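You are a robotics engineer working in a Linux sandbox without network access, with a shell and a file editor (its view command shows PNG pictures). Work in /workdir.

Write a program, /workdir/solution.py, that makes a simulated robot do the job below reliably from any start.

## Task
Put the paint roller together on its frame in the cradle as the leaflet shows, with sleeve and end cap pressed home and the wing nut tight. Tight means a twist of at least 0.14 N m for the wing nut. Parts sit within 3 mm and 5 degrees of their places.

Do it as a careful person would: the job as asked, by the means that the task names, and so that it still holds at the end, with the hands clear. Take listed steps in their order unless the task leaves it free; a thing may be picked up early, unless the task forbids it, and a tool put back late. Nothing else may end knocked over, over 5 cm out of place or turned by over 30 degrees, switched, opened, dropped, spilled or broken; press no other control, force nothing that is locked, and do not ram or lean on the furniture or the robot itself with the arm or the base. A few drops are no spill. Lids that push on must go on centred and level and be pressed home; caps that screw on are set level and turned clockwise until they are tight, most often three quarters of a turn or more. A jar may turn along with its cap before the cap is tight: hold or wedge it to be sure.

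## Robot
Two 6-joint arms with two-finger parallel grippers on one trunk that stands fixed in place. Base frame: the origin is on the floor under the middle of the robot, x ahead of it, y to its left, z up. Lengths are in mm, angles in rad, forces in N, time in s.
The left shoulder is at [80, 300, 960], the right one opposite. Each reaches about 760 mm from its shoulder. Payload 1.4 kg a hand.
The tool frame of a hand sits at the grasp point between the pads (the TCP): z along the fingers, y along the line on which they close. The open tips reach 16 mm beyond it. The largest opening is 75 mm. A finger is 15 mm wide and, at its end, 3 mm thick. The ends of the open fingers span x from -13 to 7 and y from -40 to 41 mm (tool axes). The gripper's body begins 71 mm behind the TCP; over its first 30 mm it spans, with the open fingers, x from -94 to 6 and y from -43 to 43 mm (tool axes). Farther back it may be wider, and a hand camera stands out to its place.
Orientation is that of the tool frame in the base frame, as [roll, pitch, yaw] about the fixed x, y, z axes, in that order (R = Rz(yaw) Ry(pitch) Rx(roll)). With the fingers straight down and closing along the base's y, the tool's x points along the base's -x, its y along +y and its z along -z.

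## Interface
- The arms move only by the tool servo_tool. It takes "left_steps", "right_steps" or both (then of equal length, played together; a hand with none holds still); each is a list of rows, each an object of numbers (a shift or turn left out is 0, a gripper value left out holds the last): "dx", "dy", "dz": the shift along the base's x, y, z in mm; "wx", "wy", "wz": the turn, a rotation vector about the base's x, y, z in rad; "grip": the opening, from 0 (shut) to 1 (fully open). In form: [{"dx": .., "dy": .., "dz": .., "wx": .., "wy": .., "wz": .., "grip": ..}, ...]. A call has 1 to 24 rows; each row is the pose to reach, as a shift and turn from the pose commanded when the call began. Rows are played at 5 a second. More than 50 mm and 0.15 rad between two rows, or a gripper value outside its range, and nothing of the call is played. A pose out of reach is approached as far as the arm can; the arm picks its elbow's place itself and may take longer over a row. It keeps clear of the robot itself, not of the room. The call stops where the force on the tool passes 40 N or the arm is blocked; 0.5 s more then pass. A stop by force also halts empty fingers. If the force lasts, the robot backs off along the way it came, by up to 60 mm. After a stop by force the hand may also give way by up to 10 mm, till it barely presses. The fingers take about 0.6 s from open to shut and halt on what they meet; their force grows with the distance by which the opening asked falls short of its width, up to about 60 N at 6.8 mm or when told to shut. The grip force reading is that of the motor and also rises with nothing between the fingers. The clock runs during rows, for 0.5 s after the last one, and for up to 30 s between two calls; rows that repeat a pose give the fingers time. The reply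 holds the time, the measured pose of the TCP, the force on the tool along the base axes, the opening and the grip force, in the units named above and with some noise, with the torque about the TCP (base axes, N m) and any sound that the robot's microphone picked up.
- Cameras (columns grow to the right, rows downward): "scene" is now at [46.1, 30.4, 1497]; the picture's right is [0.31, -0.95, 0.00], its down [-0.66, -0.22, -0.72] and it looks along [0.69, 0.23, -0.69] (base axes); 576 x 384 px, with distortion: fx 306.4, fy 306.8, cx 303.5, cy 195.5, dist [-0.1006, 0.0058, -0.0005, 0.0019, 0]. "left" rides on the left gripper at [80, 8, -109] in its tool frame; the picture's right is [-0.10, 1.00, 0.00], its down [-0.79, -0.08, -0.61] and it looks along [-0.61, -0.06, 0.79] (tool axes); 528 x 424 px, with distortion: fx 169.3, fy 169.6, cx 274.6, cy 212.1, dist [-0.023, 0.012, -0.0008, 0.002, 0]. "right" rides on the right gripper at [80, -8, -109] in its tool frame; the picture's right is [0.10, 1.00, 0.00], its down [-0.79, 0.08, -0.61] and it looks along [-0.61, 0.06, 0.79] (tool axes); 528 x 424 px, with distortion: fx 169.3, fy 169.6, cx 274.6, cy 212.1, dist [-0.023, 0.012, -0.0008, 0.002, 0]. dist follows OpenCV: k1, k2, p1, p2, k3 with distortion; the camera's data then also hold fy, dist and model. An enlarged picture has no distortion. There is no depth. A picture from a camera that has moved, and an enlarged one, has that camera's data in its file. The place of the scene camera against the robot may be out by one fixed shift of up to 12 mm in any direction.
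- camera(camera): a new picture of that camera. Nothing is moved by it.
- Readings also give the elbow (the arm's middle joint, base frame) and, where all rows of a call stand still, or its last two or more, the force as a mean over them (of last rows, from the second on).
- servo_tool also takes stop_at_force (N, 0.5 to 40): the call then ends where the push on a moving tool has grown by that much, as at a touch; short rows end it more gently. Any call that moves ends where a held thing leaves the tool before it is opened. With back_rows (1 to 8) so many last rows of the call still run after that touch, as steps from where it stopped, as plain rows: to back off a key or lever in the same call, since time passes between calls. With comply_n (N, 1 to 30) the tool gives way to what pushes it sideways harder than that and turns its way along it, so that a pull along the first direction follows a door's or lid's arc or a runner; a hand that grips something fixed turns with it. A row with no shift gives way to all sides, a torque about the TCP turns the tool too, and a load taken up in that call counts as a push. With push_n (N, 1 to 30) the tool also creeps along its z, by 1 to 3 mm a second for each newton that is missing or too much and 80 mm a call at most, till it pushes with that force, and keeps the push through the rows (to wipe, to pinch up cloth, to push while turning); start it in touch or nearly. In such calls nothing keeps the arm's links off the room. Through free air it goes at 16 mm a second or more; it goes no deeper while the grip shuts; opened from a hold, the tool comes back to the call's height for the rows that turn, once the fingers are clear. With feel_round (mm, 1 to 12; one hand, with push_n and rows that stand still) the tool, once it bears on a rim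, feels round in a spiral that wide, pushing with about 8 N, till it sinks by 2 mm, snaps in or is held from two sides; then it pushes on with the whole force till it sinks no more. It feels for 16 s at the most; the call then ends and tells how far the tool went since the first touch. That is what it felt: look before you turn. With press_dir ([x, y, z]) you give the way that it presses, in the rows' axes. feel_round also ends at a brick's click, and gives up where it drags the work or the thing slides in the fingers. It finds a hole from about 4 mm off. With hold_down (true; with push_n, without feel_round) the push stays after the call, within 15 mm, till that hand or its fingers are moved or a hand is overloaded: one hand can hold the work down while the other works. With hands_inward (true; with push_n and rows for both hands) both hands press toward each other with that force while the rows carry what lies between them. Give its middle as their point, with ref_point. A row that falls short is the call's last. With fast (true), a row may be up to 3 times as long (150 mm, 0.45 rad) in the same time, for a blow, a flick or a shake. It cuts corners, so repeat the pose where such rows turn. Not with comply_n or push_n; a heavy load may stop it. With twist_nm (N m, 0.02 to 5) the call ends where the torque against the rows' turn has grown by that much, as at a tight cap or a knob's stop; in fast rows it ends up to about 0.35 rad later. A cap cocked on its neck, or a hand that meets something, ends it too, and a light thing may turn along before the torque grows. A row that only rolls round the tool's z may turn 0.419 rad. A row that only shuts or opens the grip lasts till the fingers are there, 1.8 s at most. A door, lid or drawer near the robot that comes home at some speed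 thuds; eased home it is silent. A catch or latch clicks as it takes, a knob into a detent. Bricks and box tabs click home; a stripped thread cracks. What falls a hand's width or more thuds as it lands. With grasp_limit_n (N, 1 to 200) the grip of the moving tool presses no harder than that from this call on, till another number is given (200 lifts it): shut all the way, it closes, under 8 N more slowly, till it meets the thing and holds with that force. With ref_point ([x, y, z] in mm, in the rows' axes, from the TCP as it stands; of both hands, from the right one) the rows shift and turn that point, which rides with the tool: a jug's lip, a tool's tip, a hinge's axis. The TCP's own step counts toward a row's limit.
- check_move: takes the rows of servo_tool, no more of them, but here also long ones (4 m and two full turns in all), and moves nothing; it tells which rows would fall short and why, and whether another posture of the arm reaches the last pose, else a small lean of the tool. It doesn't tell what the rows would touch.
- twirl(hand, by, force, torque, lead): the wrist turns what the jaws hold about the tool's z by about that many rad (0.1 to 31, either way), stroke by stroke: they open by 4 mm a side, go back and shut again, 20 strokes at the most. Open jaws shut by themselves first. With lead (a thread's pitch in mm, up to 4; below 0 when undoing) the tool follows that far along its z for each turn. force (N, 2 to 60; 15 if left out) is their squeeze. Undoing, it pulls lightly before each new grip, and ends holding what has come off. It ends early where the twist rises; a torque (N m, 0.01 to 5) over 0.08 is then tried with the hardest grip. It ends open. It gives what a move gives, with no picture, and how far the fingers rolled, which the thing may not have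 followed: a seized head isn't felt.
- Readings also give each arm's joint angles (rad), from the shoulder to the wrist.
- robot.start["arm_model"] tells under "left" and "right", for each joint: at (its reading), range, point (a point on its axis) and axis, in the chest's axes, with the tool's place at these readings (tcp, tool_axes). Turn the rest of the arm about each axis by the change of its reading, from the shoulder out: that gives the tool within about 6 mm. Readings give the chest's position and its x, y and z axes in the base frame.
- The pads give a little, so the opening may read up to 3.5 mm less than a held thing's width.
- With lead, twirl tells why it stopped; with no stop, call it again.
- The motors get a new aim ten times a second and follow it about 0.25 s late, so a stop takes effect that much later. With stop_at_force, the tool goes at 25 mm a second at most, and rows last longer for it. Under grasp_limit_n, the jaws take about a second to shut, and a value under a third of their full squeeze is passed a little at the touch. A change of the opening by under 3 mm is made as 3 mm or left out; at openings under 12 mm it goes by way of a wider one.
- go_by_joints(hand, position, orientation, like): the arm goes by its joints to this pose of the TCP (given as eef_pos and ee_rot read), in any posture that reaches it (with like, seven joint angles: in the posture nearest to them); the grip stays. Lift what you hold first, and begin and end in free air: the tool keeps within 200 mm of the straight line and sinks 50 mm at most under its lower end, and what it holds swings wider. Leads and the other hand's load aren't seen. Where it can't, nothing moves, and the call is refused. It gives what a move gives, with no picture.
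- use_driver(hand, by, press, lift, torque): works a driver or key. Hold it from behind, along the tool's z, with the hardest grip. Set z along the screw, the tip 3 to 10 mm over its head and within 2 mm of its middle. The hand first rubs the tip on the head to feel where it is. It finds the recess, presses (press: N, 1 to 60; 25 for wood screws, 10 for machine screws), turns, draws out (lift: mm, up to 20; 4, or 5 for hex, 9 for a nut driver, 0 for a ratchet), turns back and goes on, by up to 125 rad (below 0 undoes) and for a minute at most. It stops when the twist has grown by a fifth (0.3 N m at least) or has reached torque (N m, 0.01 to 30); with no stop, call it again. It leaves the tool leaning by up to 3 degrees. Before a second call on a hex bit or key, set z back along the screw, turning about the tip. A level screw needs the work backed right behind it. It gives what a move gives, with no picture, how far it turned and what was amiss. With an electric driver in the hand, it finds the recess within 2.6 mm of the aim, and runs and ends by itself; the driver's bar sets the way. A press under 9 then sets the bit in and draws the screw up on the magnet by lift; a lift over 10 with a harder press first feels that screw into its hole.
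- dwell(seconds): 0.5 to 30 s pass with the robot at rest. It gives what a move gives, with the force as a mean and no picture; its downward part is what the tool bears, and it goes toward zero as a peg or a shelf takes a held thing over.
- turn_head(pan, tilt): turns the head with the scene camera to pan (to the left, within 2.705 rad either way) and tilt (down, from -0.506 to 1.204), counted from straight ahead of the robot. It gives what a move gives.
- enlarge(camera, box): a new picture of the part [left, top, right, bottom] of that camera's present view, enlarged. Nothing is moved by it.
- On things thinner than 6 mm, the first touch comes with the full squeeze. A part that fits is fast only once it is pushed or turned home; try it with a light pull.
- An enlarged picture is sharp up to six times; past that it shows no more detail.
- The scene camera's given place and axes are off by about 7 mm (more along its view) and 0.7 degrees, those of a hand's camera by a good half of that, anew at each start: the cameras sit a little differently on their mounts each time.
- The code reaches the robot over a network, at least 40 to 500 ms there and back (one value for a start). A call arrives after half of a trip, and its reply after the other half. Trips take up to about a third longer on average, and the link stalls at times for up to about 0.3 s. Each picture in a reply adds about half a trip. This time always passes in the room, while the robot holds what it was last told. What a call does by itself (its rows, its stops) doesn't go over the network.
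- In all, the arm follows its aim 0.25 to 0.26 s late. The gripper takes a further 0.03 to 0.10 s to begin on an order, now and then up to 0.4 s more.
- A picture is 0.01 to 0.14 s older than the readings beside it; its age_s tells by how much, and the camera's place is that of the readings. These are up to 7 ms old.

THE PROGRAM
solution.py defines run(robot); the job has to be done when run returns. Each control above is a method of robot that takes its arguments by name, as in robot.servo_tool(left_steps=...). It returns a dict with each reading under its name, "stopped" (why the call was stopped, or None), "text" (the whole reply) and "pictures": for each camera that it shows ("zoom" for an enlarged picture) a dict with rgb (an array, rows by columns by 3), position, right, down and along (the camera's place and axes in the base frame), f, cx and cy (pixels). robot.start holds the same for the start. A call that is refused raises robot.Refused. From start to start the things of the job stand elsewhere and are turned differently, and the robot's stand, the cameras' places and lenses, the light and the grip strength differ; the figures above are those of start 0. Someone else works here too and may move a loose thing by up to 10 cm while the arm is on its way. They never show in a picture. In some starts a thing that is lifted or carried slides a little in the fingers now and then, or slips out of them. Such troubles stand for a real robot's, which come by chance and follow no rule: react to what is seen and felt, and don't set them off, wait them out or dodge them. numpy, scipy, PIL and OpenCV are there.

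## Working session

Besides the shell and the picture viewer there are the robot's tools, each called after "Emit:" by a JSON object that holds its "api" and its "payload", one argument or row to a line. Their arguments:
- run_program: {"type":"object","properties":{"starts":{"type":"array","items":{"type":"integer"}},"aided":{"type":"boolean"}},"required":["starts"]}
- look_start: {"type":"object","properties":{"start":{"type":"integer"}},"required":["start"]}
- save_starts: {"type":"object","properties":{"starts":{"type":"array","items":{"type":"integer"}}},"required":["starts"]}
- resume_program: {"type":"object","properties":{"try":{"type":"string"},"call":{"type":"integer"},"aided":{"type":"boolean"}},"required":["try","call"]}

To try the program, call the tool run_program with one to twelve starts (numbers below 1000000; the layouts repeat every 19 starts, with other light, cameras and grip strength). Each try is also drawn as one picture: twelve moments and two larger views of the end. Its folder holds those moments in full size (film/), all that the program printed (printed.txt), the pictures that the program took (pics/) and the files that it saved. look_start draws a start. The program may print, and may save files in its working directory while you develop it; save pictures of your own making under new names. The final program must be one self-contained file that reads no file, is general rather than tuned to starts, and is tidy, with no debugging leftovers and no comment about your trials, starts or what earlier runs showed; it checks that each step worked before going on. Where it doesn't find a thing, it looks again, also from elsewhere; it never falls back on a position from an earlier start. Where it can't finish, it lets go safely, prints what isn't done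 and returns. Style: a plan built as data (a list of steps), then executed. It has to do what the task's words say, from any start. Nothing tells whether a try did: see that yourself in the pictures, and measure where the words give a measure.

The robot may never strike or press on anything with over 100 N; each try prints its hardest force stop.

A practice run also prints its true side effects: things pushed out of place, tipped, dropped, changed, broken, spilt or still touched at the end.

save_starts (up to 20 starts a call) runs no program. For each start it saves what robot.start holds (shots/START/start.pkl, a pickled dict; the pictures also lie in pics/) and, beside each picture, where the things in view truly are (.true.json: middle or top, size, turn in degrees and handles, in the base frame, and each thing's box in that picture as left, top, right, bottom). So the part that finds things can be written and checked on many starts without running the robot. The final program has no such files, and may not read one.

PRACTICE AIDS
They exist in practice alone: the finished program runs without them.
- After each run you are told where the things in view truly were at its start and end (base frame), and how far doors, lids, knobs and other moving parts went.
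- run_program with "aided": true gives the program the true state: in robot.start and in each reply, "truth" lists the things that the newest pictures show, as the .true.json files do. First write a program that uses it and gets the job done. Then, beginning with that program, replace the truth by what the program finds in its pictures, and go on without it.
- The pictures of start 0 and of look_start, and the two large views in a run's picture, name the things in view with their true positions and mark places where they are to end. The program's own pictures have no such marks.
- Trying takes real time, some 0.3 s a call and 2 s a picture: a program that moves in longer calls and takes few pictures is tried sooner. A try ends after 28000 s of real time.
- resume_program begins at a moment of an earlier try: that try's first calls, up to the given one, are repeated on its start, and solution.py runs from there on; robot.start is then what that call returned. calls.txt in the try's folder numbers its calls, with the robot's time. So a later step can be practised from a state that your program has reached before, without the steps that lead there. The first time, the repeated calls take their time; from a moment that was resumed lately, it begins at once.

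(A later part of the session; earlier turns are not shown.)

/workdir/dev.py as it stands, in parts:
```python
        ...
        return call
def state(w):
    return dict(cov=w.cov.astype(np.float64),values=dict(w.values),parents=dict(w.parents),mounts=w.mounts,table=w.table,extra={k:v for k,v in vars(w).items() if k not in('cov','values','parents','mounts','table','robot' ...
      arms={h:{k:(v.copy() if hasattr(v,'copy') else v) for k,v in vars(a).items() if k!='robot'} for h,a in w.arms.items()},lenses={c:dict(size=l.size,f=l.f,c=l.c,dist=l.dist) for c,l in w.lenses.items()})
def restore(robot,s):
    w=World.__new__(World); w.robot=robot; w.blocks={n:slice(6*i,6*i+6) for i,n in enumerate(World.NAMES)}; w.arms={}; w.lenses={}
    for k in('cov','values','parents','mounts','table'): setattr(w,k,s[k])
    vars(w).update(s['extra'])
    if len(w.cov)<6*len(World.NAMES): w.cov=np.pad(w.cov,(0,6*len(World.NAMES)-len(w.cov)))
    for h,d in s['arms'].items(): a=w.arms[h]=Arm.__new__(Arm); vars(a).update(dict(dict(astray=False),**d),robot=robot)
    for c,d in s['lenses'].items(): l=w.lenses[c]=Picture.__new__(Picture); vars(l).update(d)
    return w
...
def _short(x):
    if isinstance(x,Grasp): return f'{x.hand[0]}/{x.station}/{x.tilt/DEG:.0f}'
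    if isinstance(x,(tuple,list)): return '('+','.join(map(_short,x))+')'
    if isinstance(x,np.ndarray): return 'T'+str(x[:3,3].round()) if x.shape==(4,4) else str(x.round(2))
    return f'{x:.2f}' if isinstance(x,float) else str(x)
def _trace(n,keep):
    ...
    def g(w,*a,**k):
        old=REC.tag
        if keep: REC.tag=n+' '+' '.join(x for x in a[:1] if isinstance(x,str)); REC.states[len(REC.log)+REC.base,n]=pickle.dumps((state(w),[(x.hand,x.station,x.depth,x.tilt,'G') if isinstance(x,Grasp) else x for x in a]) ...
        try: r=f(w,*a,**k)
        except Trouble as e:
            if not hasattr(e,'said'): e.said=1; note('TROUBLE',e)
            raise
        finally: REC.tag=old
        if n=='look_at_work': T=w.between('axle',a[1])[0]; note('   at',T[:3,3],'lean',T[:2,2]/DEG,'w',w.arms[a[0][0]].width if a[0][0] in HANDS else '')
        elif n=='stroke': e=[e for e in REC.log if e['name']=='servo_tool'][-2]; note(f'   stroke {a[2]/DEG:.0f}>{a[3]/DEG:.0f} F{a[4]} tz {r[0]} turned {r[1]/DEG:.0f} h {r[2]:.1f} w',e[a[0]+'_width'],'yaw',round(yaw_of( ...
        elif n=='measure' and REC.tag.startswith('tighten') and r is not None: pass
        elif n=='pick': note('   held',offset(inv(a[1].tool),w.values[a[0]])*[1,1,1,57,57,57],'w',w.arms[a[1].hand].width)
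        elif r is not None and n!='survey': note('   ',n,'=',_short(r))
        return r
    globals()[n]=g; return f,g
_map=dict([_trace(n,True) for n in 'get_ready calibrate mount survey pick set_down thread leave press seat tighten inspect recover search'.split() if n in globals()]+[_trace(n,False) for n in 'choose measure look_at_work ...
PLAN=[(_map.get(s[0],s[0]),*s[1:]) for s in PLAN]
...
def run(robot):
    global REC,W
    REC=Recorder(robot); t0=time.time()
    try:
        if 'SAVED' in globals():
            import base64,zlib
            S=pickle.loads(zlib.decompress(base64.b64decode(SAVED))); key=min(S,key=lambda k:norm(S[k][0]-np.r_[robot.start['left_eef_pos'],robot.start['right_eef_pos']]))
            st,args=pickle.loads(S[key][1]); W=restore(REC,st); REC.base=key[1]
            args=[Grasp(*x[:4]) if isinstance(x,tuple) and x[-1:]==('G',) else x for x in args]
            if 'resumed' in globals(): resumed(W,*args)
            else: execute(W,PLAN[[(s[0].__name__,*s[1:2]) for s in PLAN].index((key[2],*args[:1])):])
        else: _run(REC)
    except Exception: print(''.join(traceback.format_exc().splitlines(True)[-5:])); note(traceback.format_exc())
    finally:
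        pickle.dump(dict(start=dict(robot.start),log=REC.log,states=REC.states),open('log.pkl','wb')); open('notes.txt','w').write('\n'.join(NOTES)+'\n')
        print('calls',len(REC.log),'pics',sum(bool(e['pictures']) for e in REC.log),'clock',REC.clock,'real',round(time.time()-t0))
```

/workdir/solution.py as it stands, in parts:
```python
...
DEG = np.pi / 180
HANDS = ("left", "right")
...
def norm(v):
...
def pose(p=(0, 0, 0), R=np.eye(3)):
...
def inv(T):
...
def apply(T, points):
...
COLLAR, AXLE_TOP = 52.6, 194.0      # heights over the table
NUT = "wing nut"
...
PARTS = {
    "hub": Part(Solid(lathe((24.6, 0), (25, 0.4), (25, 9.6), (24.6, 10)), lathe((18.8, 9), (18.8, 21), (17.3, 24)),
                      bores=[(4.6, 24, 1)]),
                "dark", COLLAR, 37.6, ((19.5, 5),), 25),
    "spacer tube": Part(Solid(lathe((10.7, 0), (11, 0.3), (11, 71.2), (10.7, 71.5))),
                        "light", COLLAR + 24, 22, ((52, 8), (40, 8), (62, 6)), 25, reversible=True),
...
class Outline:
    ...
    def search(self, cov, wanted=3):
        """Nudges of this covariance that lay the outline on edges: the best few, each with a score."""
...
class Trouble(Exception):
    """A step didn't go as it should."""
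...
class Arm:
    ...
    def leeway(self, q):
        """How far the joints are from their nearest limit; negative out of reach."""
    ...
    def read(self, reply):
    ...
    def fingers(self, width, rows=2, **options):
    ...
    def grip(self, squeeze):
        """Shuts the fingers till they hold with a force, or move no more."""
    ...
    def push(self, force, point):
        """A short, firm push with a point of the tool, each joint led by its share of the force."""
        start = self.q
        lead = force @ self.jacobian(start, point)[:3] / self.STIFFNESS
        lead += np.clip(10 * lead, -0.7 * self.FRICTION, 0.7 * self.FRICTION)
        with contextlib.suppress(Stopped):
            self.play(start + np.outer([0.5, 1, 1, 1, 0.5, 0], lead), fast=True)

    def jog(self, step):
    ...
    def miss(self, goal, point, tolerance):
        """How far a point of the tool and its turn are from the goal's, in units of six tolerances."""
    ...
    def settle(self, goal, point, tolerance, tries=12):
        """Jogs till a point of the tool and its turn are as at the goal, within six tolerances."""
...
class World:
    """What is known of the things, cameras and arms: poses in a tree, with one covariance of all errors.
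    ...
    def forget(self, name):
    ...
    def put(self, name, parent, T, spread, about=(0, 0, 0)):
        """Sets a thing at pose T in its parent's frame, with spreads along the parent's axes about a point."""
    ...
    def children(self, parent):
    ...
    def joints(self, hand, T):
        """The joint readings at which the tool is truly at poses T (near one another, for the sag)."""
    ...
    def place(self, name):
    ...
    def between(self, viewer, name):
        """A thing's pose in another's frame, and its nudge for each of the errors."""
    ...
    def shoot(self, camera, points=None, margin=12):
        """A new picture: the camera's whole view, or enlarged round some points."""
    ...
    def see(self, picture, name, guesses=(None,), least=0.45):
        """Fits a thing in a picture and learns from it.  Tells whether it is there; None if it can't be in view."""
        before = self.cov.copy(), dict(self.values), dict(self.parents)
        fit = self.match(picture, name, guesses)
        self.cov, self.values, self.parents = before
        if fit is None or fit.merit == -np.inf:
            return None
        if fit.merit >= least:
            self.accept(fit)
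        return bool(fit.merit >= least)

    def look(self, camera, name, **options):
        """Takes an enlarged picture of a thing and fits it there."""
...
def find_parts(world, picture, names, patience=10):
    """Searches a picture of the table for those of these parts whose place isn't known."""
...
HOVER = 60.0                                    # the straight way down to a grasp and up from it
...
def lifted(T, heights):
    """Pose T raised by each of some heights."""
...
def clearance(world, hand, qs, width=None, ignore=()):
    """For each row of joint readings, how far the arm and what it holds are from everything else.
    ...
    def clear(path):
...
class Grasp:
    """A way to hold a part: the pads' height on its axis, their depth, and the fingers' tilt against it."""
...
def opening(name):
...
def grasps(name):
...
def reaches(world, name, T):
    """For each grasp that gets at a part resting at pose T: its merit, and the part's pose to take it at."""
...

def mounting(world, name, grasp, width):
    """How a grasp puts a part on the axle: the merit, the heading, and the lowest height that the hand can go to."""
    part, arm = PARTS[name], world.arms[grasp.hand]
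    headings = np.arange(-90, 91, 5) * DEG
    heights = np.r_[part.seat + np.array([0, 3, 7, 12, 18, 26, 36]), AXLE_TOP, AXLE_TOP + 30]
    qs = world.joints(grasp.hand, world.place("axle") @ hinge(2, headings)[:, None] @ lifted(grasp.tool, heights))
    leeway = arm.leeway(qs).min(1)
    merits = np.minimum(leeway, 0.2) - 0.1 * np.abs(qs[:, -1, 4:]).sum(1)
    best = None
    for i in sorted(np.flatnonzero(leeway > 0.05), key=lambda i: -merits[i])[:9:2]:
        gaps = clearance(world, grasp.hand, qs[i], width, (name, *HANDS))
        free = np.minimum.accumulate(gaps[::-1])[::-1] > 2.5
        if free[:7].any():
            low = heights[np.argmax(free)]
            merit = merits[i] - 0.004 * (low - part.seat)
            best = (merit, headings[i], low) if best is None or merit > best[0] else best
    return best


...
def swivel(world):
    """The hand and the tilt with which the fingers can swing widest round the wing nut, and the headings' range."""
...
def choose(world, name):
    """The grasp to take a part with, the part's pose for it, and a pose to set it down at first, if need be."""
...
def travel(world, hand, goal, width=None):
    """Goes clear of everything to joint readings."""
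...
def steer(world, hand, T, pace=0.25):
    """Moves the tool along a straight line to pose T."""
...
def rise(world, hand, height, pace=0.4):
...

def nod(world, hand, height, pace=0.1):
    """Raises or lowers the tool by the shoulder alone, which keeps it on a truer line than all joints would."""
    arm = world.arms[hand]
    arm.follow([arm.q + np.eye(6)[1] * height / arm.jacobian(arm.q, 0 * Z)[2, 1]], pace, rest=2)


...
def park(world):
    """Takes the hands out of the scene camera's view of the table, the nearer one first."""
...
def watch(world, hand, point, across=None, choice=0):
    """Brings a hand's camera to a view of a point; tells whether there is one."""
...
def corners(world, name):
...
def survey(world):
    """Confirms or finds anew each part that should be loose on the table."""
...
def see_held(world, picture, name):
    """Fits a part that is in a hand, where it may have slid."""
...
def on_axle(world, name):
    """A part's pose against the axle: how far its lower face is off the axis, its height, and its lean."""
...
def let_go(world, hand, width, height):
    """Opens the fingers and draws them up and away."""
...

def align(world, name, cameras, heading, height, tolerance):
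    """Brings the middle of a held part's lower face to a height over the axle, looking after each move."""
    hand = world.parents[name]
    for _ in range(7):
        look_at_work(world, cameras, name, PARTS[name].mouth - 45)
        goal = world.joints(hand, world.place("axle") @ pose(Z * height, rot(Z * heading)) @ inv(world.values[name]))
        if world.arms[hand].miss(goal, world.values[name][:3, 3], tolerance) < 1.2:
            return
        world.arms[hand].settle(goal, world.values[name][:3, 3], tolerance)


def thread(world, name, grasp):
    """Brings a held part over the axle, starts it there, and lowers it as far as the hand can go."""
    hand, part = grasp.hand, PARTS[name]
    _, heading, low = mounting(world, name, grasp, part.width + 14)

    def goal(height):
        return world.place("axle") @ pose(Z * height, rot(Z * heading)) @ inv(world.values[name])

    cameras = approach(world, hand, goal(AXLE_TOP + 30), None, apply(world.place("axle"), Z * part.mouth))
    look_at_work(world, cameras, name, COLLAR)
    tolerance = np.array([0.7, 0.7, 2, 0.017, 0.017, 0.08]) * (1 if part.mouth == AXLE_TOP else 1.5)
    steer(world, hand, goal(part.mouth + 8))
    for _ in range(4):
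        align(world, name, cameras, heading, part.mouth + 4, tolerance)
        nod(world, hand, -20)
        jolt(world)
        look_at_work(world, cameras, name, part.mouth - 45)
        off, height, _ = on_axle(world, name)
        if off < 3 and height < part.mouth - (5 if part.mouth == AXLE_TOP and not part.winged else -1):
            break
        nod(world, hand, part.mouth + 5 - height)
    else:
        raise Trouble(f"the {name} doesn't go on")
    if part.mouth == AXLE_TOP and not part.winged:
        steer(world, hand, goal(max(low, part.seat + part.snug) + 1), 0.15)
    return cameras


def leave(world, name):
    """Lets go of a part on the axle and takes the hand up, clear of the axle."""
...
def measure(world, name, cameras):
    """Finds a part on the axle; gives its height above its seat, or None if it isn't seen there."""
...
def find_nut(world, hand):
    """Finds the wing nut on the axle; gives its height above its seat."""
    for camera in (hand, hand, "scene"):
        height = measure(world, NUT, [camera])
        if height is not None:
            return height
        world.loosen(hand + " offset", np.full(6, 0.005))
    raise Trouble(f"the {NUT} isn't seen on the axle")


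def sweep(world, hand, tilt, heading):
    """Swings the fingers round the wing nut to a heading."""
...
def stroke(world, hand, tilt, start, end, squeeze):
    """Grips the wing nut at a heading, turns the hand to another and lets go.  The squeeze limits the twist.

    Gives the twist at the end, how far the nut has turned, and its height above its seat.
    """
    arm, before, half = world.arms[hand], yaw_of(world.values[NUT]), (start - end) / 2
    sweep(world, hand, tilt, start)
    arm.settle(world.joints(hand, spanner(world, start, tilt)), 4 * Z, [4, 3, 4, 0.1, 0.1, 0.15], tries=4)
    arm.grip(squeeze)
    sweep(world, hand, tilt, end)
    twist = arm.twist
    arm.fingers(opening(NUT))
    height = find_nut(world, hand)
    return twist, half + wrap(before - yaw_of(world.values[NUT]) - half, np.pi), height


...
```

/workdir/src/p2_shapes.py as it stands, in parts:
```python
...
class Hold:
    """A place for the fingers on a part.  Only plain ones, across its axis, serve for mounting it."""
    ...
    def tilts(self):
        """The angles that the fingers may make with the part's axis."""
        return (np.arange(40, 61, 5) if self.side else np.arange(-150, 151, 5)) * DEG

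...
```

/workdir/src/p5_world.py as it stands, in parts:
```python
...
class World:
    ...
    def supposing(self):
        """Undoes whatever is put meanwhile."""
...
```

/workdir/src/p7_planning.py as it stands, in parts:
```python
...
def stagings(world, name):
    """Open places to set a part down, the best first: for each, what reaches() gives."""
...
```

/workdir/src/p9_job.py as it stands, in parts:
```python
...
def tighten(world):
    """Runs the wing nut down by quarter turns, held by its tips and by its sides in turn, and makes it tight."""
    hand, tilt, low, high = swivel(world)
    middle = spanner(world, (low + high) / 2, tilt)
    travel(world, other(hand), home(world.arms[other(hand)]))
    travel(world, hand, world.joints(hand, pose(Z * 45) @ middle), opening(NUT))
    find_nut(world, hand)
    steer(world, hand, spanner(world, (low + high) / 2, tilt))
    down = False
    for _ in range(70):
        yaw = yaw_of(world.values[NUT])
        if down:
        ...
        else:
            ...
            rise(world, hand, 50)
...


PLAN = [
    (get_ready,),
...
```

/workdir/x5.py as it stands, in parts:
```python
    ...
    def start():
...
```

```bash
cd /workdir && cat > ed.py <<'E'
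def sub(f,a,b,n=1):
    import glob
    f=glob.glob(f'/workdir/src/{f}*.py')[0] if not f.endswith('.py') else f
    s=open(f).read(); assert s.count(a)>=1,(f,a); open(f,'w').write(s.replace(a,b) if n==0 else s.replace(a,b,n))
def fn(f,name,new):
    """replace top-level def/class `name` by text"""
    import glob,re
    f=glob.glob(f'/workdir/src/{f}*.py')[0]; s=open(f).read()
    m=re.search(r'^(?:@.*\n)*(?:def|class) '+name+r'\b.*?(?=\n\n\n|\Z)',s,re.S|re.M) if False else re.search(r'^(?:def|class) '+name+r'\b.*?(?=\n\n\n|\n\Z)',s,re.S|re.M); assert m,name
    open(f,'w').write(s[:m.start()]+new.strip('\n')+s[m.end():] if new else s[:m.start()]+s[m.end()+3:])
E
python3 - <<'E'
from ed import *
sub('p2',"(np.arange(40, 61, 5) if self.side else np.arange(-150, 151, 5))","(np.arange(40, 61, 4) if self.side else np.arange(-148, 149, 4))")
fn('p8','pick','''
def holding(world, name):
    """Whether the fingers stand as far apart as they would on a part."""
    grasp = world.grasps[name]
    return 0.4 * grasp.hold.width < world.arms[grasp.hand].width < 2 * PARTS[name].radius + 3


def check_hold(world, name):
    hand = world.parents[name]
    if not holding(world, name) or not see_held(world, world.shoot(hand, corners(world, name)), name):
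        raise Trouble(f"the {name} isn't seen in the hand")


def pick(world, name, grasp, place):
    """Takes a part that stands at a pose on the table, and lifts it."""
    hand, hold, arm = grasp.hand, grasp.hold, world.arms[grasp.hand]
    spin, tolerance = inv(world.place(name)) @ place, np.array([1.6, 1.6, 1.2, 0.025, 0.025, 0.05])

    def goal(tool, height=0):
        return pose(Z * height) @ world.place(name) @ spin @ tool

    def close_in(tool, height):
        steer(world, hand, goal(tool, height))
        for _ in range(3):
            if world.look(hand, name) is False:
                raise Trouble(f"the {name} has moved")
            if arm.miss(world.joints(hand, goal(tool)), 11 * Z, tolerance) < 1.3:
                break
            arm.settle(world.joints(hand, goal(tool)), 11 * Z, tolerance)

    travel(world, hand, world.joints(hand, goal(grasp.before, HOVER)), hold.opening)
    if not world.look(hand, name):
        raise Trouble(f"the {name} isn't where it was")
    close_in(grasp.before, 8)
    if hold.entry:
        close_in(grasp.tool, 0)
    arm.grip(PARTS[name].squeeze)
    world.grasps[name] = grasp
    if not holding(world, name) or arm.width < hold.width - 6 and hold.plain:
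        raise Trouble(f"the fingers missed the {name}")
    spread = [2.5, 0.7, 2.5, 0.03, 0.06, 0.03] if hold.plain else [3, 3, 3, 0.15, 0.15, 0.15]
    world.put(name, hand, inv(grasp.tool), spread, hold.point)
    rise(world, hand, HOVER)
    check_hold(world, name)
''')
fn('p8','set_down','''
def set_down(world, name, stage):
    """Puts a held part on the table at a pose, to be taken anew."""
    hand = world.parents[name]

    def goal(height):
        return pose(Z * height) @ stage @ inv(world.values[name])

    travel(world, hand, world.joints(hand, goal(HOVER)))
    world.look(hand, "cradle")
    see_held(world, world.shoot(hand, corners(world, name)), name)
    steer(world, hand, goal(6))
    world.arms[hand].settle(world.joints(hand, goal(5)), 11 * Z, [5, 5, 3, 0.03, 0.03, 0.1])
    nod(world, hand, -14)
    world.forget(name)
    let_go(world, hand, world.grasps[name].hold.opening, HOVER)
''')
sub('p8','''def thread(world, name, grasp):
    """Brings a held part over the axle, starts it there, and lowers it as far as the hand can go."""
    hand, part = grasp.hand, PARTS[name]
    _, heading, low = mounting(world, name, grasp, part.width + 14)
''','''def started(world, name):
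    """Whether a held part has come far enough onto the axle to be let go."""
    part = PARTS[name]
    off, height, _ = on_axle(world, name)
    if part.winged:
        return off < 1.5 and height < AXLE_TOP
    return off < 3 and height < (AXLE_TOP - 5 if part.mouth == AXLE_TOP else part.mouth + 1)


def thread(world, name):
    """Brings a held part over the axle, starts it there, and lowers it as far as the hand can go."""
    hand, part = world.parents[name], PARTS[name]
    way = mounting(world, name, world.grasps[name])
    if way is None:
        raise Trouble(f"the hold on the {name} doesn't suit the axle")
    _, heading, low = way
''')
sub('p8','''        off, height, _ = on_axle(world, name)
        if off < 3 and height < part.mouth - (5 if part.mouth == AXLE_TOP and not part.winged else -1):
            break
        nod(world, hand, part.mouth + 5 - height)
''','''        if started(world, name):
            break
        nod(world, hand, part.mouth + 5 - on_axle(world, name)[1])
''')
sub('p8',"arm.fingers(opening(NUT))","arm.fingers(SPAN)")
sub('p8','''    sweep(world, hand, tilt, end)
    twist''','''    with contextlib.suppress(Stopped):
        sweep(world, hand, tilt, end)
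    twist''')
sub('p8','''    raise Trouble(f"the {NUT} isn't seen on the axle")''','''    world.forget(NUT)
    raise Trouble(f"the {NUT} isn't seen on the axle")''')
sub('p9',"middle), opening(NUT))","middle), SPAN)")
fn('p9','mount','''
def locate(world, name):
    """Finds a part that isn't mounted: on the table, else on the axle, else from above with the hands' cameras."""
    survey(world)
    if name in world.values or measure(world, name, ["scene"]) is not None:
        return
    for x, y in ((90, -80), (60, 150), (-130, 60), (-120, -220), (60, -280), (-80, 330)):
        point = apply(world.place("axle"), (x, y, 0))
        for hand in sorted(HANDS, key=lambda hand: norm(world.arms[hand].base - point)):
            if watch(world, hand, point):
                picture = world.shoot(hand)
                world.see(picture, "cradle")
                found = find_parts(world, picture, [name], patience=4)
                park(world)
                if found:
                    return
    raise Trouble(f"the {name} isn't seen")


def move_aside(world, name):
    """Sets a part down in the open."""
    takes = reaches(world, name, world.place(name))
    grasp, stage = choose(world, name, takes, aside=True)
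    pick(world, name, grasp, takes[grasp][1])
    set_down(world, name, stage)


def make_room(world):
    """Moves into the open each part that the growing roller would put out of reach."""
    for turn_, name in enumerate(PARTS):
        with contextlib.suppress(Trouble):
            if name not in world.values:
                locate(world, name)
        if world.parents.get(name, "axle") is None:
            with world.supposing():
                for earlier in list(PARTS)[:turn_]:
                    world.put(earlier, "axle", pose(Z * PARTS[earlier].seat), np.zeros(6))
                later = ease(world, name)
            if later < 0.2 and ease(world, name) > later + 0.1:
                move_aside(world, name)
                survey(world)


def fetch(world, name):
    """Takes up a part with a hold that suits the axle, after clearing its way or setting it down anew if need be."""
    for _ in range(5):
        locate(world, name)
        if world.parents[name] == "axle":
            return
        takes = reaches(world, name, world.place(name))
        if not takes:
            move_aside(world, in_the_way(world, name))
            continue
        grasp, stage = choose(world, name, takes)
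        pick(world, name, grasp, takes[grasp][1])
        if stage is None:
            return
        set_down(world, name, stage)
    raise Trouble(f"no hold on the {name} suits the axle")


def mount(world, name):
    """Puts a part on the axle."""
    cameras = []
    if world.parents.get(name) != "axle":
        fetch(world, name)
    if world.parents[name] in HANDS:
        cameras = thread(world, name)[1:]
        leave(world, name)
    height = measure(world, name, cameras + ["scene"])
    if height is None:
        world.forget(name)
    if height is None or height > PARTS[name].snug + 3:
        raise Trouble(f"the {name} isn't down on the axle")
''')
sub('p9','''    hand, tilt, low, high = swivel(world)
''','''    if world.parents.get(NUT) != "axle":
        mount(world, NUT)
    hand, tilt, low, high = swivel(world)
''')
s=open('src/p9_job.py').read()
s=s[:s.index('PLAN = [')]+'''def inspect(world):
    """Takes the hands clear and sees that the parts which show are at their places."""
    park(world)
    for name in ("hub", "sleeve", "end cap", "bush", NUT):
        height = measure(world, name, ["scene"])
        if height is not None and abs(height) > 3:
            raise Trouble(f"the {name} is {height:.0f} mm off its place")


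def recover(world):
    """Leaves a held part on the axle or on the table, and takes the empty hands into the open."""
    for hand, arm in world.arms.items():
        for name in world.children(hand):
            arm.grip(PARTS[name].squeeze)
            if not holding(world, name):
                world.forget(name)
            elif started(world, name):
                leave(world, name)
            else:
                withdraw(world, hand)
                put_back(world, name)
        if arm.squeeze > 3:
            arm.fingers(arm.width + 16, rows=3)
        withdraw(world, hand)
    park(world)


PLAN = [
    (get_ready,),
    (calibrate, "left"),
    (calibrate, "right"),
    (make_room,),
    (mount, "hub"),
    (mount, "spacer tube"),
    (mount, "sleeve"),
    (press, "sleeve", 42),
    (mount, "end cap"),
    (press, "end cap", 24),
    (mount, "bush"),
    (mount, NUT),
    (tighten,),
    (inspect,),
]


def execute(world, plan, attempts=5):
    """Does the steps in their order, each anew after a mishap.  Gives those that aren't done."""
    for done, (step, *details) in enumerate(plan):
        for _ in range(attempts):
            try:
                step(world, *details)
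                break
            except (Trouble, world.robot.Refused) as trouble:
                print(f"{step.__name__}: {trouble}")
            for _ in range(attempts):
                with contextlib.suppress(Trouble, world.robot.Refused):
                    recover(world)
                    break
        else:
            return plan[done:]
    return []


def run(robot):
    undone = execute(World(robot), PLAN)
    for step, *details in undone:
        print("Not done:", step.__name__, *details[:1])
    if not undone:
        print("The roller is assembled and its wing nut is tight.")
'''
open('src/p9_job.py','w').write(s)
sub('p7','''def mounting(world''','''def ease(world, name):
    """The merit of the best grasp on a part where it is."""
    return max([merit for merit, _ in reaches(world, name, world.place(name)).values()], default=-1)


def in_the_way(world, name):
    """The neighbour without which a hand could get at a part."""
    for neighbour in world.children(None):
        if neighbour != name and norm(world.between(name, neighbour)[0][:3, 3]) < 250:
            with world.supposing():
                world.forget(neighbour)
                if ease(world, name) > 0:
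                    return neighbour
    raise Trouble(f"no hand can get at the {name}")


def mounting(world''')
sub('p5','''        yield
        self.cov, self.values, self.parents = before''','''        try:
            yield
        finally:
            self.cov, self.values, self.parents = before''')
sub('p8','''def nod(world''','''def withdraw(world, hand):
    """Raises a hand that is close to things, as far as it can go straight up or till it is clear."""
    arm = world.arms[hand]
    if world.table is not None:
        heights = np.arange(0, 200, 10)
        qs = world.joints(hand, lifted(world.place(hand), heights))
        qs = qs[:max(1, np.argmin(np.r_[arm.leeway(qs) > 0.02, False]))]
        height = heights[np.argmax(np.minimum(clearance(world, hand, qs), 35))]
        if height:
            rise(world, hand, height)


def nod(world''')
sub('p8','''def align(world''','''def put_back(world, name):
    """Sets a held part down in the open, in whichever way its grasp allows."""
    grasp = world.grasps[name]
    for puts in stagings(world, name):
        if grasp in puts:
            return set_down(world, name, puts[grasp][1])
    raise Trouble(f"there is no place to put the {name}")


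def align(world''')
sub('dev.py',"return f'{x.hand[0]}/{x.station}/{x.tilt/DEG:.0f}'","return f'{x.hand[0]}/{x.hold.station}{\"\" if x.hold.plain else \"*\"}/{x.tilt/DEG:.0f}'")
sub('dev.py',"[(x.hand,x.station,x.depth,x.tilt,'G') if isinstance(x,Grasp) else x for x in a]","[_pack(x) for x in a]")
sub('dev.py',"args=[Grasp(*x[:4]) if isinstance(x,tuple) and x[-1:]==('G',) else x for x in args]","args=[_unpack(x) for x in args]")
sub('dev.py',"def state(w):\n    return dict(","def _pack(x): return (x.hand,tuple(vars(x.hold).values()),x.tilt,'G') if isinstance(x,Grasp) else x\ndef _unpack(x): return Grasp(x[0],Hold(*x[1]),x[2]) if isinstance(x,tuple) and x[-1:]==('G',) else x\ndef state(w):\n    return dict(grasps={k:_pack(g) for k,g in w.grasps.items()},")
sub('dev.py',"'lenses','blocks')","'lenses','blocks','grasps')")
sub('dev.py',"    vars(w).update(s['extra'])","    vars(w).update(s['extra']); w.grasps={k:_unpack(g) for k,g in s.get('grasps',{}).items()}")
sub('dev.py',"press seat tighten inspect recover search'","press make_room move_aside put_back tighten inspect recover'")
sub('dev.py',"'choose measure look_at_work stroke swivel'","'choose measure look_at_work stroke swivel ease'")
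E
python3 build.py dev && python3 -m pyflakes solution.py 2>/dev/null | head; python3 t13.py '[0,5,13,14,12]'; cp -r src old/src_0630
```

```text
1982 lines
0 [660.  93.]: hub l0 b48 m0.55 +0.11 drop0 1s | spac l0 b56 m0.55 +0.20 drop0 2s | slee l0 b140 m0.51 STAGE 180 2s | end  l0 b52 m0.46 +0.19 drop3 0s | bush l0 b48 m0.36 +0.19 drop3 0s | wing l4 b136 m0.10 STAGE 90 11s | 
5 [610. -57.]: hub l0 b4 m0.55 STAGE 0 1s | spac r0 b48 m0.55 +0.20 drop0 1s | slee l3 b60 m0.18 STAGE 0 3s | end  r0 b44 m0.55 +0.18 drop3 1s | bush r0 b44 m0.36 +0.18 drop3 0s | wing r0 b100 m0.38 +0.14 drop0 0s | 
13 [510. -57.]: hub r0 b28 m0.55 +0.20 drop0 1s | spac l0 b44 m0.55 +0.20 drop0 2s | slee l0 b88 m0.54 +0.20 drop0 1s | end  l0 b40 m0.55 +0.18 drop3 1s | bush r0 b28 m0.37 +0.18 drop3 2s | wing r4 b-68 m0.11 STAGE 90 9s | 
14 [560.  43.]: hub l0 b48 m0.55 +0.19 drop0 1s | spac r2 b40 m0.27 STAGE 0 15s | slee l0 b-52 m0.52 STAGE 0 4s | end  l0 b36 m0.55 +0.18 drop3 0s | bush r0 b44 m0.36 +0.19 drop3 0s | wing r2 b128 m0.22 STAGE 90 2s | 
12 [510.  93.]: hub l0 b24 m0.55 +0.20 drop0 1s | spac l0 b28 m0.55 +0.20 drop0 4s | slee l0 b80 m0.51 +0.20 drop0 2s | end  r0 b44 m0.55 +0.18 drop3 1s | bush FAIL | wing l0 b88 m0.40 +0.20 drop0 0s | 
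```

Emit:
{"api": "run_program", "payload": {
  "starts": [19,24,31,32,33,22,29,30,34,20,21,28]
}}

```text
start 19: the program ran to its end; ended at 870 s after 583 calls; force stops 0; side effects: pr cap is still touched; picture: runs/024_start19/film.png
truly, at the start (base frame, mm): roller hub middle [463.0, -45.0, 752.0], turned -159.0 degrees; spacer tube middle [452.0, 207.0, 776.0], turned 96.0 degrees; brass bush middle [500.0, -109.0, 744.0], turned 44.0 degrees; roller sleeve middle [603.0, 357.0, 768.0], turned 129.0 degrees; roller end cap middle [505.0, 101.0, 753.0], turned -31.0 degrees; wing nut middle [597.0, -27.0, 749.0], turned 149.0 degrees; paint stirring stick middle [548.0, -590.0, 912.0], turned -93.0 degrees; roller frame middle [660.0, -7.0, 846.0], turned -90.0 degrees
truly, at the end (base frame, mm): roller hub middle [661.0, 95.0, 805.0], turned -142.0 degrees; spacer tube middle [661.0, 95.0, 853.0], turned 87.0 degrees; brass bush middle [500.0, -109.0, 744.0], turned 44.0 degrees; roller sleeve middle [661.0, 95.0, 853.0], turned 60.0 degrees; roller end cap middle [650.0, 99.0, 946.0], turned -42.0 degrees; wing nut middle [597.0, -27.0, 749.0], turned 149.0 degrees; roller frame middle [660.0, -7.0, 846.0], turned -90.0 degrees; paint roller leaflet middle [837.0, 175.0, 873.0], turned -90.0 degrees
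mount: the sleeve isn't where it was
 ** On entry to DLASCL parameter number  4 had an illegal value
                                             signature=signature)
                                             ^^^^^^^^^^^^^^^^^^^^
    raise LinAlgError("SVD did not converge in Linear Least Squares")
numpy.linalg.LinAlgError: SVD did not converge in Linear Least Squares

calls 583 pics 152 clock 868.8 real 1378

start 24: the program ran to its end; ended at 488 s after 297 calls; force stops 0; side effects: none; picture: runs/024_start24/film.png
truly, at the start (base frame, mm): roller hub middle [542.0, 243.0, 752.0], turned -74.0 degrees; spacer tube middle [555.0, 123.0, 776.0], turned -132.0 degrees; brass bush middle [493.0, -376.0, 744.0], turned 124.0 degrees; roller sleeve middle [690.0, -32.0, 768.0], turned 166.0 degrees; roller end cap middle [478.0, -168.0, 753.0], turned -143.0 degrees; wing nut middle [508.0, -291.0, 749.0], turned 107.0 degrees; roller frame middle [610.0, -157.0, 846.0], turned -90.0 degrees
truly, at the end (base frame, mm): roller hub middle [610.0, -55.0, 805.0], turned -118.0 degrees; spacer tube middle [610.0, -54.0, 853.0], turned -140.0 degrees; brass bush middle [493.0, -376.0, 744.0], turned 124.0 degrees; roller sleeve middle [694.0, -34.0, 768.0], turned 158.0 degrees; roller end cap middle [478.0, -168.0, 753.0], turned -143.0 degrees; wing nut middle [508.0, -291.0, 749.0], turned 107.0 degrees; roller frame middle [610.0, -157.0, 846.0], turned -90.0 degrees
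mount: the sleeve has moved
mount: no hand can get at the sleeve
mount: no hand can get at the sleeve
mount: no hand can get at the sleeve
mount: no hand can get at the sleeve
Not done: mount sleeve
Not done: press sleeve
Not done: mount end cap
Not done: press end cap
Not done: mount bush
Not done: mount wing nut
Not done: tighten
Not done: inspect
calls 297 pics 87 clock 483.3 real 703

start 31: the program ran to its end; ended at 599 s after 385 calls; force stops 0; side effects: none; picture: runs/024_start31/film.png
truly, at the start (base frame, mm): roller hub middle [543.0, 191.0, 752.0], turned 159.0 degrees; spacer tube middle [405.0, -122.0, 776.0], turned -15.0 degrees; brass bush middle [584.0, 55.0, 744.0], turned -179.0 degrees; roller sleeve middle [347.0, 230.0, 768.0], turned 1.0 degrees; roller end cap middle [379.0, 57.0, 753.0], turned -82.0 degrees; wing nut middle [358.0, 136.0, 749.0], turned 97.0 degrees; roller frame middle [510.0, -7.0, 846.0], turned -90.0 degrees; paint stirring stick middle [398.0, -590.0, 912.0], turned -93.0 degrees; paint roller leaflet middle [737.0, 64.0, 873.0], turned -83.0 degrees; desk fan speed dial middle [637.0, -492.0, 957.0], turned to 0.0 degrees (shut 0.0, open 120.0); top left paint counter drawer middle [526.0, -610.0, 779.0], slid to 0.0 (shut 0.0, open 475.0)
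truly, at the end (base frame, mm): roller hub middle [510.0, 95.0, 805.0], turned 139.0 degrees; spacer tube middle [511.0, 95.0, 853.0], turned -4.0 degrees; brass bush middle [584.0, 55.0, 744.0], turned -179.0 degrees; roller sleeve middle [510.0, 95.0, 853.0], turned 159.0 degrees; roller end cap middle [511.0, 95.0, 903.0], turned -88.0 degrees; wing nut middle [358.0, 136.0, 749.0], turned 97.0 degrees; paint stirring stick middle [398.0, -590.0, 912.0], turned -93.0 degrees
truly, parts that move: desk fan speed dial turns from 0 (shut) to 120 (open) degrees: 0 at the start, 0 to 0 on the way, 0 at the end; top left paint counter drawer slides from 0 (shut) to 475 (open) mm: 0 at the start, 0 to 0 on the way, 0 at the end
press: the end cap isn't home
press: the end cap isn't home
mount: no hand can get at the bush
mount: no hand can get at the bush
mount: no hand can get at the bush
mount: no hand can get at the bush
mount: no hand can get at the bush
Not done: mount bush
Not done: mount wing nut
Not done: tighten
Not done: inspect
calls 385 pics 165 clock 595.5 real 966

start 32: the program ran to its end; ended at 904 s after 599 calls; force stops 0; side effects: none; picture: runs/024_start32/film.png
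truly, at the start (base frame, mm): roller hub middle [324.0, -154.0, 752.0], turned 106.0 degrees; spacer tube middle [589.0, 93.0, 776.0], turned -59.0 degrees; brass bush middle [413.0, -57.0, 744.0], turned 25.0 degrees; roller sleeve middle [461.0, 225.0, 768.0], turned -79.0 degrees; roller end cap middle [343.0, -35.0, 753.0], turned 61.0 degrees; wing nut middle [464.0, -387.0, 749.0], turned 142.0 degrees; roller frame middle [510.0, -157.0, 846.0], turned -90.0 degrees; desk fan speed dial middle [637.0, -642.0, 957.0], turned to 0.0 degrees (shut 0.0, open 120.0); paint stirring stick middle [398.0, -740.0, 912.0], turned -93.0 degrees
truly, at the end (base frame, mm): roller hub middle [510.0, -54.0, 805.0], turned 107.0 degrees; brass bush middle [413.0, -57.0, 744.0], turned 25.0 degrees; roller sleeve middle [510.0, -54.0, 853.0], turned 136.0 degrees; roller end cap middle [510.0, -54.0, 903.0], turned 50.0 degrees; wing nut middle [464.0, -387.0, 749.0], turned 142.0 degrees; roller frame middle [510.0, -157.0, 846.0], turned -90.0 degrees
truly, parts that move: desk fan speed dial turns from 0 (shut) to 120 (open) degrees: 0 at the start, 0 to 0 on the way, 0 at the end
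press: a place is out of the right arm's reach
press: a place is out of the right arm's reach
press: a place is out of the right arm's reach
press: the end cap isn't home
press: the end cap isn't home
Not done: press end cap
Not done: mount bush
Not done: mount wing nut
Not done: tighten
Not done: inspect
calls 599 pics 196 clock 903.7 real 1324

start 33: the program ran to its end; ended at 1777 s after 1163 calls; force stops 1, the hardest at 40 N; side effects: pr nut on the floor; picture: runs/024_start33/film.png
truly, at the start (base frame, mm): roller hub middle [389.0, 49.0, 752.0], turned 48.0 degrees; spacer tube middle [642.0, -48.0, 776.0], turned -101.0 degrees; brass bush middle [438.0, -251.0, 744.0], turned -134.0 degrees; roller sleeve middle [611.0, 156.0, 768.0], turned 36.0 degrees; roller end cap middle [494.0, 254.0, 753.0], turned -12.0 degrees; wing nut middle [508.0, 24.0, 749.0], turned 96.0 degrees; roller frame middle [560.0, -57.0, 846.0], turned -90.0 degrees; paint stirring stick middle [448.0, -640.0, 912.0], turned -93.0 degrees; desk fan speed dial middle [687.0, -542.0, 957.0], turned to 0.0 degrees (shut 0.0, open 120.0); top left paint counter drawer middle [576.0, -660.0, 779.0], slid to 0.0 (shut 0.0, open 475.0); desk fan middle [753.0, -518.0, 1109.0], turned -70.0 degrees
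truly, at the end (base frame, mm): roller hub middle [560.0, 46.0, 805.0], turned 62.0 degrees; brass bush middle [560.0, 46.0, 921.0], turned -108.0 degrees; roller sleeve middle [560.0, 46.0, 853.0], turned -125.0 degrees; roller end cap middle [560.0, 46.0, 903.0], turned -28.0 degrees; paint stirring stick middle [448.0, -640.0, 912.0], turned -93.0 degrees; roller frame middle [560.0, -57.0, 846.0], turned -90.0 degrees
truly, parts that move: desk fan speed dial turns from 0 (shut) to 120 (open) degrees: 0 at the start, 0 to 0 on the way, 0 at the end; top left paint counter drawer slides from 0 (shut) to 475 (open) mm: 0 at the start, 0 to 0 on the way, 0 at the end; desk fan vanes turns from 0 (shut) to 180 (open) degrees: 0 at the start, 0 to 0 on the way, 0 at the end
mount: stopped in row 3 (right hand): the force on the tool passed its limit at 40 N (the readings are from after the stop); the commanded pose is now the measured one
mount: the wing nut doesn't go on
mount: the wing nut isn't where it was
mount: the wing nut isn't seen
mount: no hand can get at the wing nut
Not done: mount wing nut
Not done: tighten
Not done: inspect
calls 1163 pics 381 clock 1777.3 real 2107

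start 22: the program ran to its end; ended at 1356 s after 1018 calls; force stops 1, the hardest at 40 N; side effects: pr nut is still touched; picture: runs/024_start22/film.png
truly, at the start (base frame, mm): roller hub middle [508.0, 154.0, 752.0], turned -104.0 degrees; spacer tube middle [478.0, 230.0, 776.0], turned -55.0 degrees; brass bush middle [495.0, -22.0, 744.0], turned 39.0 degrees; roller sleeve middle [620.0, 377.0, 768.0], turned 106.0 degrees; roller end cap middle [553.0, 252.0, 753.0], turned -20.0 degrees; wing nut middle [453.0, 65.0, 749.0], turned -125.0 degrees; paint stirring stick middle [498.0, -590.0, 912.0], turned -93.0 degrees; roller frame middle [610.0, -7.0, 846.0], turned -90.0 degrees; paint roller leaflet middle [795.0, 90.0, 873.0], turned -93.0 degrees
truly, at the end (base frame, mm): roller hub middle [609.0, 95.0, 805.0], turned -137.0 degrees; spacer tube middle [609.0, 95.0, 853.0], turned -70.0 degrees; brass bush middle [610.0, 95.0, 921.0], turned 48.0 degrees; roller sleeve middle [609.0, 95.0, 853.0], turned -144.0 degrees; roller end cap middle [610.0, 95.0, 903.0], turned -34.0 degrees; wing nut middle [447.0, -21.0, 1180.0], turned -177.0 degrees; roller frame middle [610.0, -7.0, 846.0], turned -90.0 degrees; paint roller leaflet middle [795.0, 90.0, 873.0], turned -93.0 degrees
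press: a place is out of the left arm's reach
mount: stopped in row 3 (left hand): the force on the tool passed its limit at 40 N (the readings are from after the stop); the commanded pose is now the measured one
    ~~~~~~~~~^^^^^^^^^^^^^^^^^^^^^^^^^^^^^^^^^^^^^^^^^^^^^^^^^^^^^^^^^^^^^^^^^^^^^^^^^^^^^^^^^^^^^
  File "solution.py", line 609, in play
    aims = np.vstack([np.linspace(a, b, 2 + int(1.1 * n))[1:] for a, b, n in zip(aims, aims[1:], strides)])
                                            ~~~^^^^^^^^^
ValueError: cannot convert float NaN to integer

calls 1018 pics 259 clock 1356.4 real 1662

start 29: the program ran to its end; ended at 1192 s after 700 calls; force stops 1, the hardest at 40 N; side effects: none; picture: runs/024_start29/film.png
truly, at the start (base frame, mm): roller hub middle [558.0, 362.0, 752.0], turned -166.0 degrees; spacer tube middle [572.0, 230.0, 776.0], turned 134.0 degrees; brass bush middle [513.0, 166.0, 744.0], turned -178.0 degrees; roller sleeve middle [637.0, 324.0, 768.0], turned 8.0 degrees; roller end cap middle [493.0, -58.0, 753.0], turned 105.0 degrees; wing nut middle [374.0, 131.0, 749.0], turned -86.0 degrees; paint stirring stick middle [498.0, -540.0, 912.0], turned -93.0 degrees; roller frame middle [610.0, 43.0, 846.0], turned -90.0 degrees; top left paint counter drawer middle [626.0, -560.0, 779.0], slid to 0.0 (shut 0.0, open 475.0)
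truly, at the end (base frame, mm): roller hub middle [610.0, 145.0, 805.0], turned 169.0 degrees; spacer tube middle [610.0, 145.0, 853.0], turned 129.0 degrees; brass bush middle [610.0, 145.0, 921.0], turned -173.0 degrees; roller sleeve middle [610.0, 145.0, 853.0], turned 23.0 degrees; roller end cap middle [610.0, 145.0, 903.0], turned 129.0 degrees; wing nut middle [610.0, 145.0, 936.0], turned -110.0 degrees; paint stirring stick middle [498.0, -540.0, 912.0], turned -93.0 degrees
truly, parts that move: top left paint counter drawer slides from 0 (shut) to 475 (open) mm: 0 at the start, 0 to 0 on the way, 0 at the end
mount: stopped in row 6 (left hand): the held thing left the tool; the commanded pose is now the measured one
mount: stopped in row 3 (left hand): the force on the tool passed its limit at 40 N (the readings are from after the stop); the commanded pose is now the measured one
mount: stopped in row 6 (left hand): the held thing left the tool; the commanded pose is now the measured one
inspect: the bush is 10 mm off its place
inspect: the bush is 9 mm off its place
inspect: the bush is 9 mm off its place
inspect: the bush is 9 mm off its place
inspect: the bush is 9 mm off its place
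Not done: inspect
calls 700 pics 224 clock 1178.6 real 1572

start 30: the program ran to its end; ended at 1148 s after 791 calls; force stops 0; side effects: none; picture: runs/024_start30/film.png
truly, at the start (base frame, mm): roller hub middle [445.0, 103.0, 752.0], turned -52.0 degrees; spacer tube middle [577.0, 375.0, 776.0], turned -83.0 degrees; brass bush middle [524.0, 163.0, 744.0], turned 123.0 degrees; roller sleeve middle [552.0, 260.0, 768.0], turned -21.0 degrees; roller end cap middle [439.0, -41.0, 753.0], turned 114.0 degrees; wing nut middle [529.0, -67.0, 749.0], turned -1.0 degrees; paint stirring stick middle [498.0, -590.0, 912.0], turned -93.0 degrees; roller frame middle [610.0, -7.0, 846.0], turned -90.0 degrees
truly, at the end (base frame, mm): roller hub middle [610.0, 96.0, 805.0], turned -53.0 degrees; spacer tube middle [610.0, 96.0, 853.0], turned -114.0 degrees; brass bush middle [610.0, 96.0, 919.0], turned 127.0 degrees; roller sleeve middle [610.0, 96.0, 853.0], turned 160.0 degrees; roller end cap middle [610.0, 96.0, 902.0], turned 137.0 degrees; wing nut middle [610.0, 95.0, 936.0], turned 122.0 degrees; paint stirring stick middle [498.0, -590.0, 912.0], turned -93.0 degrees
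mount: the hub isn't where it was
inspect: the bush is 9 mm off its place
inspect: the bush is 9 mm off its place
inspect: the bush is 9 mm off its place
inspect: the bush is 9 mm off its place
The roller is assembled and its wing nut is tight.
calls 791 pics 237 clock 1138.0 real 1620

start 34: the program ran to its end; ended at 922 s after 630 calls; force stops 0; side effects: none; picture: runs/024_start34/film.png
truly, at the start (base frame, mm): roller hub middle [504.0, 219.0, 752.0], turned -134.0 degrees; spacer tube middle [500.0, -2.0, 776.0], turned 77.0 degrees; brass bush middle [491.0, -214.0, 744.0], turned -156.0 degrees; roller sleeve middle [505.0, 100.0, 768.0], turned 154.0 degrees; roller end cap middle [484.0, -127.0, 753.0], turned 61.0 degrees; wing nut middle [515.0, -57.0, 749.0], turned -169.0 degrees; roller frame middle [610.0, -157.0, 846.0], turned -90.0 degrees
truly, at the end (base frame, mm): roller hub middle [610.0, -54.0, 805.0], turned -162.0 degrees; brass bush middle [611.0, -55.0, 919.0], turned -143.0 degrees; roller sleeve middle [610.0, -54.0, 853.0], turned 139.0 degrees; roller end cap middle [611.0, -54.0, 902.0], turned 62.0 degrees; wing nut middle [428.0, 7.0, 747.0], turned -147.0 degrees; roller frame middle [610.0, -157.0, 846.0], turned -90.0 degrees
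mount: the wing nut has moved
mount: no hand can get at the wing nut
mount: no hand can get at the wing nut
mount: no hand can get at the wing nut
mount: no hand can get at the wing nut
Not done: mount wing nut
Not done: tighten
Not done: inspect
calls 630 pics 196 clock 921.5 real 1348

start 20: the program ran to its end; ended at 728 s after 538 calls; force stops 1, the hardest at 40 N; side effects: none; picture: runs/024_start20/film.png
truly, at the start (base frame, mm): roller hub middle [501.0, 89.0, 752.0], turned 46.0 degrees; spacer tube middle [515.0, 360.0, 776.0], turned 132.0 degrees; brass bush middle [498.0, -17.0, 744.0], turned 103.0 degrees; roller sleeve middle [475.0, 237.0, 768.0], turned 65.0 degrees; roller end cap middle [539.0, -135.0, 753.0], turned -18.0 degrees; wing nut middle [384.0, -145.0, 749.0], turned 72.0 degrees; paint stirring stick middle [498.0, -590.0, 912.0], turned -93.0 degrees; roller frame middle [610.0, -7.0, 846.0], turned -90.0 degrees; paint roller leaflet middle [779.0, 137.0, 873.0], turned -92.0 degrees
truly, at the end (base frame, mm): roller hub middle [610.0, 96.0, 805.0], turned 63.0 degrees; spacer tube middle [611.0, 96.0, 853.0], turned 100.0 degrees; brass bush middle [498.0, -17.0, 744.0], turned 103.0 degrees; roller sleeve middle [610.0, 96.0, 853.0], turned 166.0 degrees; roller end cap middle [610.0, 96.0, 902.0], turned -21.0 degrees; wing nut middle [384.0, -145.0, 749.0], turned 72.0 degrees; roller frame middle [610.0, -7.0, 846.0], turned -90.0 degrees; paint roller leaflet middle [779.0, 137.0, 873.0], turned -92.0 degrees
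truly, parts that move: desk fan speed dial turns from 0 (shut) to 120 (open) degrees: 0 at the start, 0 to 0 on the way, 0 at the end
press: the sleeve isn't home
press: the sleeve isn't home
press: stopped in row 9 (right hand): the force on the tool passed its limit at 40 N (the readings are from after the stop); the commanded pose is now the measured one
    w, vt = gufunc(a, signature=signature)
            ~~~~~~^^^^^^^^^^^^^^^^^^^^^^^^
    raise LinAlgError("Eigenvalues did not converge")
numpy.linalg.LinAlgError: Eigenvalues did not converge

calls 538 pics 160 clock 728.2 real 1056

start 21: the program ran to its end; ended at 709 s after 527 calls; force stops 0; side effects: pr washer is still touched; picture: runs/024_start21/film.png
truly, at the start (base frame, mm): roller hub middle [500.0, 86.0, 752.0], turned -103.0 degrees; spacer tube middle [629.0, 37.0, 776.0], turned 171.0 degrees; brass bush middle [440.0, -352.0, 744.0], turned -63.0 degrees; roller sleeve middle [526.0, 299.0, 768.0], turned -39.0 degrees; roller end cap middle [407.0, 116.0, 753.0], turned -95.0 degrees; wing nut middle [406.0, -122.0, 749.0], turned 159.0 degrees; roller frame middle [560.0, -107.0, 846.0], turned -90.0 degrees; desk fan speed dial middle [687.0, -592.0, 957.0], turned to 0.0 degrees (shut 0.0, open 120.0)
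truly, at the end (base frame, mm): roller hub middle [560.0, -5.0, 805.0], turned -102.0 degrees; brass bush middle [544.0, -15.0, 932.0], turned -21.0 degrees; roller sleeve middle [560.0, -5.0, 853.0], turned 151.0 degrees; roller end cap middle [560.0, -5.0, 902.0], turned -120.0 degrees; wing nut middle [406.0, -122.0, 749.0], turned 159.0 degrees; roller frame middle [560.0, -107.0, 846.0], turned -90.0 degrees; paint roller leaflet middle [781.0, -32.0, 873.0], turned -90.0 degrees
truly, parts that move: desk fan speed dial turns from 0 (shut) to 120 (open) degrees: 0 at the start, 0 to 0 on the way, 0 at the end; top left paint counter drawer slides from 0 (shut) to 475 (open) mm: 0 at the start, 0 to 0 on the way, 0 at the end; second left paint counter drawer slides from 0 (shut) to 475 (open) mm: 0 at the start, 0 to 0 on the way, 0 at the end
 ** On entry to DLASCL parameter number  4 had an illegal value
                                             signature=signature)
                                             ^^^^^^^^^^^^^^^^^^^^
    raise LinAlgError("SVD did not converge in Linear Least Squares")
numpy.linalg.LinAlgError: SVD did not converge in Linear Least Squares

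calls 527 pics 157 clock 708.5 real 1137

start 28: the program ran to its end; ended at 960 s after 568 calls; force stops 0; side effects: none; picture: runs/024_start28/film.png
truly, at the start (base frame, mm): roller hub middle [459.0, 145.0, 752.0], turned -13.0 degrees; spacer tube middle [456.0, 203.0, 776.0], turned 14.0 degrees; brass bush middle [436.0, -111.0, 744.0], turned -87.0 degrees; roller sleeve middle [493.0, 303.0, 768.0], turned 6.0 degrees; roller end cap middle [502.0, -79.0, 753.0], turned 72.0 degrees; wing nut middle [511.0, 27.0, 749.0], turned -76.0 degrees; paint stirring stick middle [498.0, -540.0, 912.0], turned -93.0 degrees; roller frame middle [610.0, 43.0, 846.0], turned -90.0 degrees; top left paint counter drawer middle [626.0, -560.0, 779.0], slid to 0.0 (shut 0.0, open 475.0); paint roller leaflet middle [830.0, 264.0, 873.0], turned -86.0 degrees
truly, at the end (base frame, mm): roller hub middle [610.0, 146.0, 805.0], turned -58.0 degrees; spacer tube middle [610.0, 146.0, 853.0], turned 10.0 degrees; brass bush middle [610.0, 146.0, 919.0], turned -50.0 degrees; roller sleeve middle [610.0, 146.0, 853.0], turned 166.0 degrees; roller end cap middle [610.0, 146.0, 902.0], turned 98.0 degrees; wing nut middle [610.0, 145.0, 936.0], turned 75.0 degrees; paint stirring stick middle [498.0, -540.0, 912.0], turned -93.0 degrees
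truly, parts that move: top left paint counter drawer slides from 0 (shut) to 475 (open) mm: 0 at the start, 0 to 0 on the way, 0 at the end; desk fan speed dial turns from 0 (shut) to 120 (open) degrees: 0 at the start, 0 to 0 on the way, 0 at the end
mount: the bush isn't where it was
inspect: the bush is 9 mm off its place
inspect: the bush is 9 mm off its place
inspect: the bush is 9 mm off its place
inspect: the bush is 9 mm off its place
inspect: the bush is 9 mm off its place
Not done: inspect
calls 568 pics 215 clock 948.6 real 1441
```

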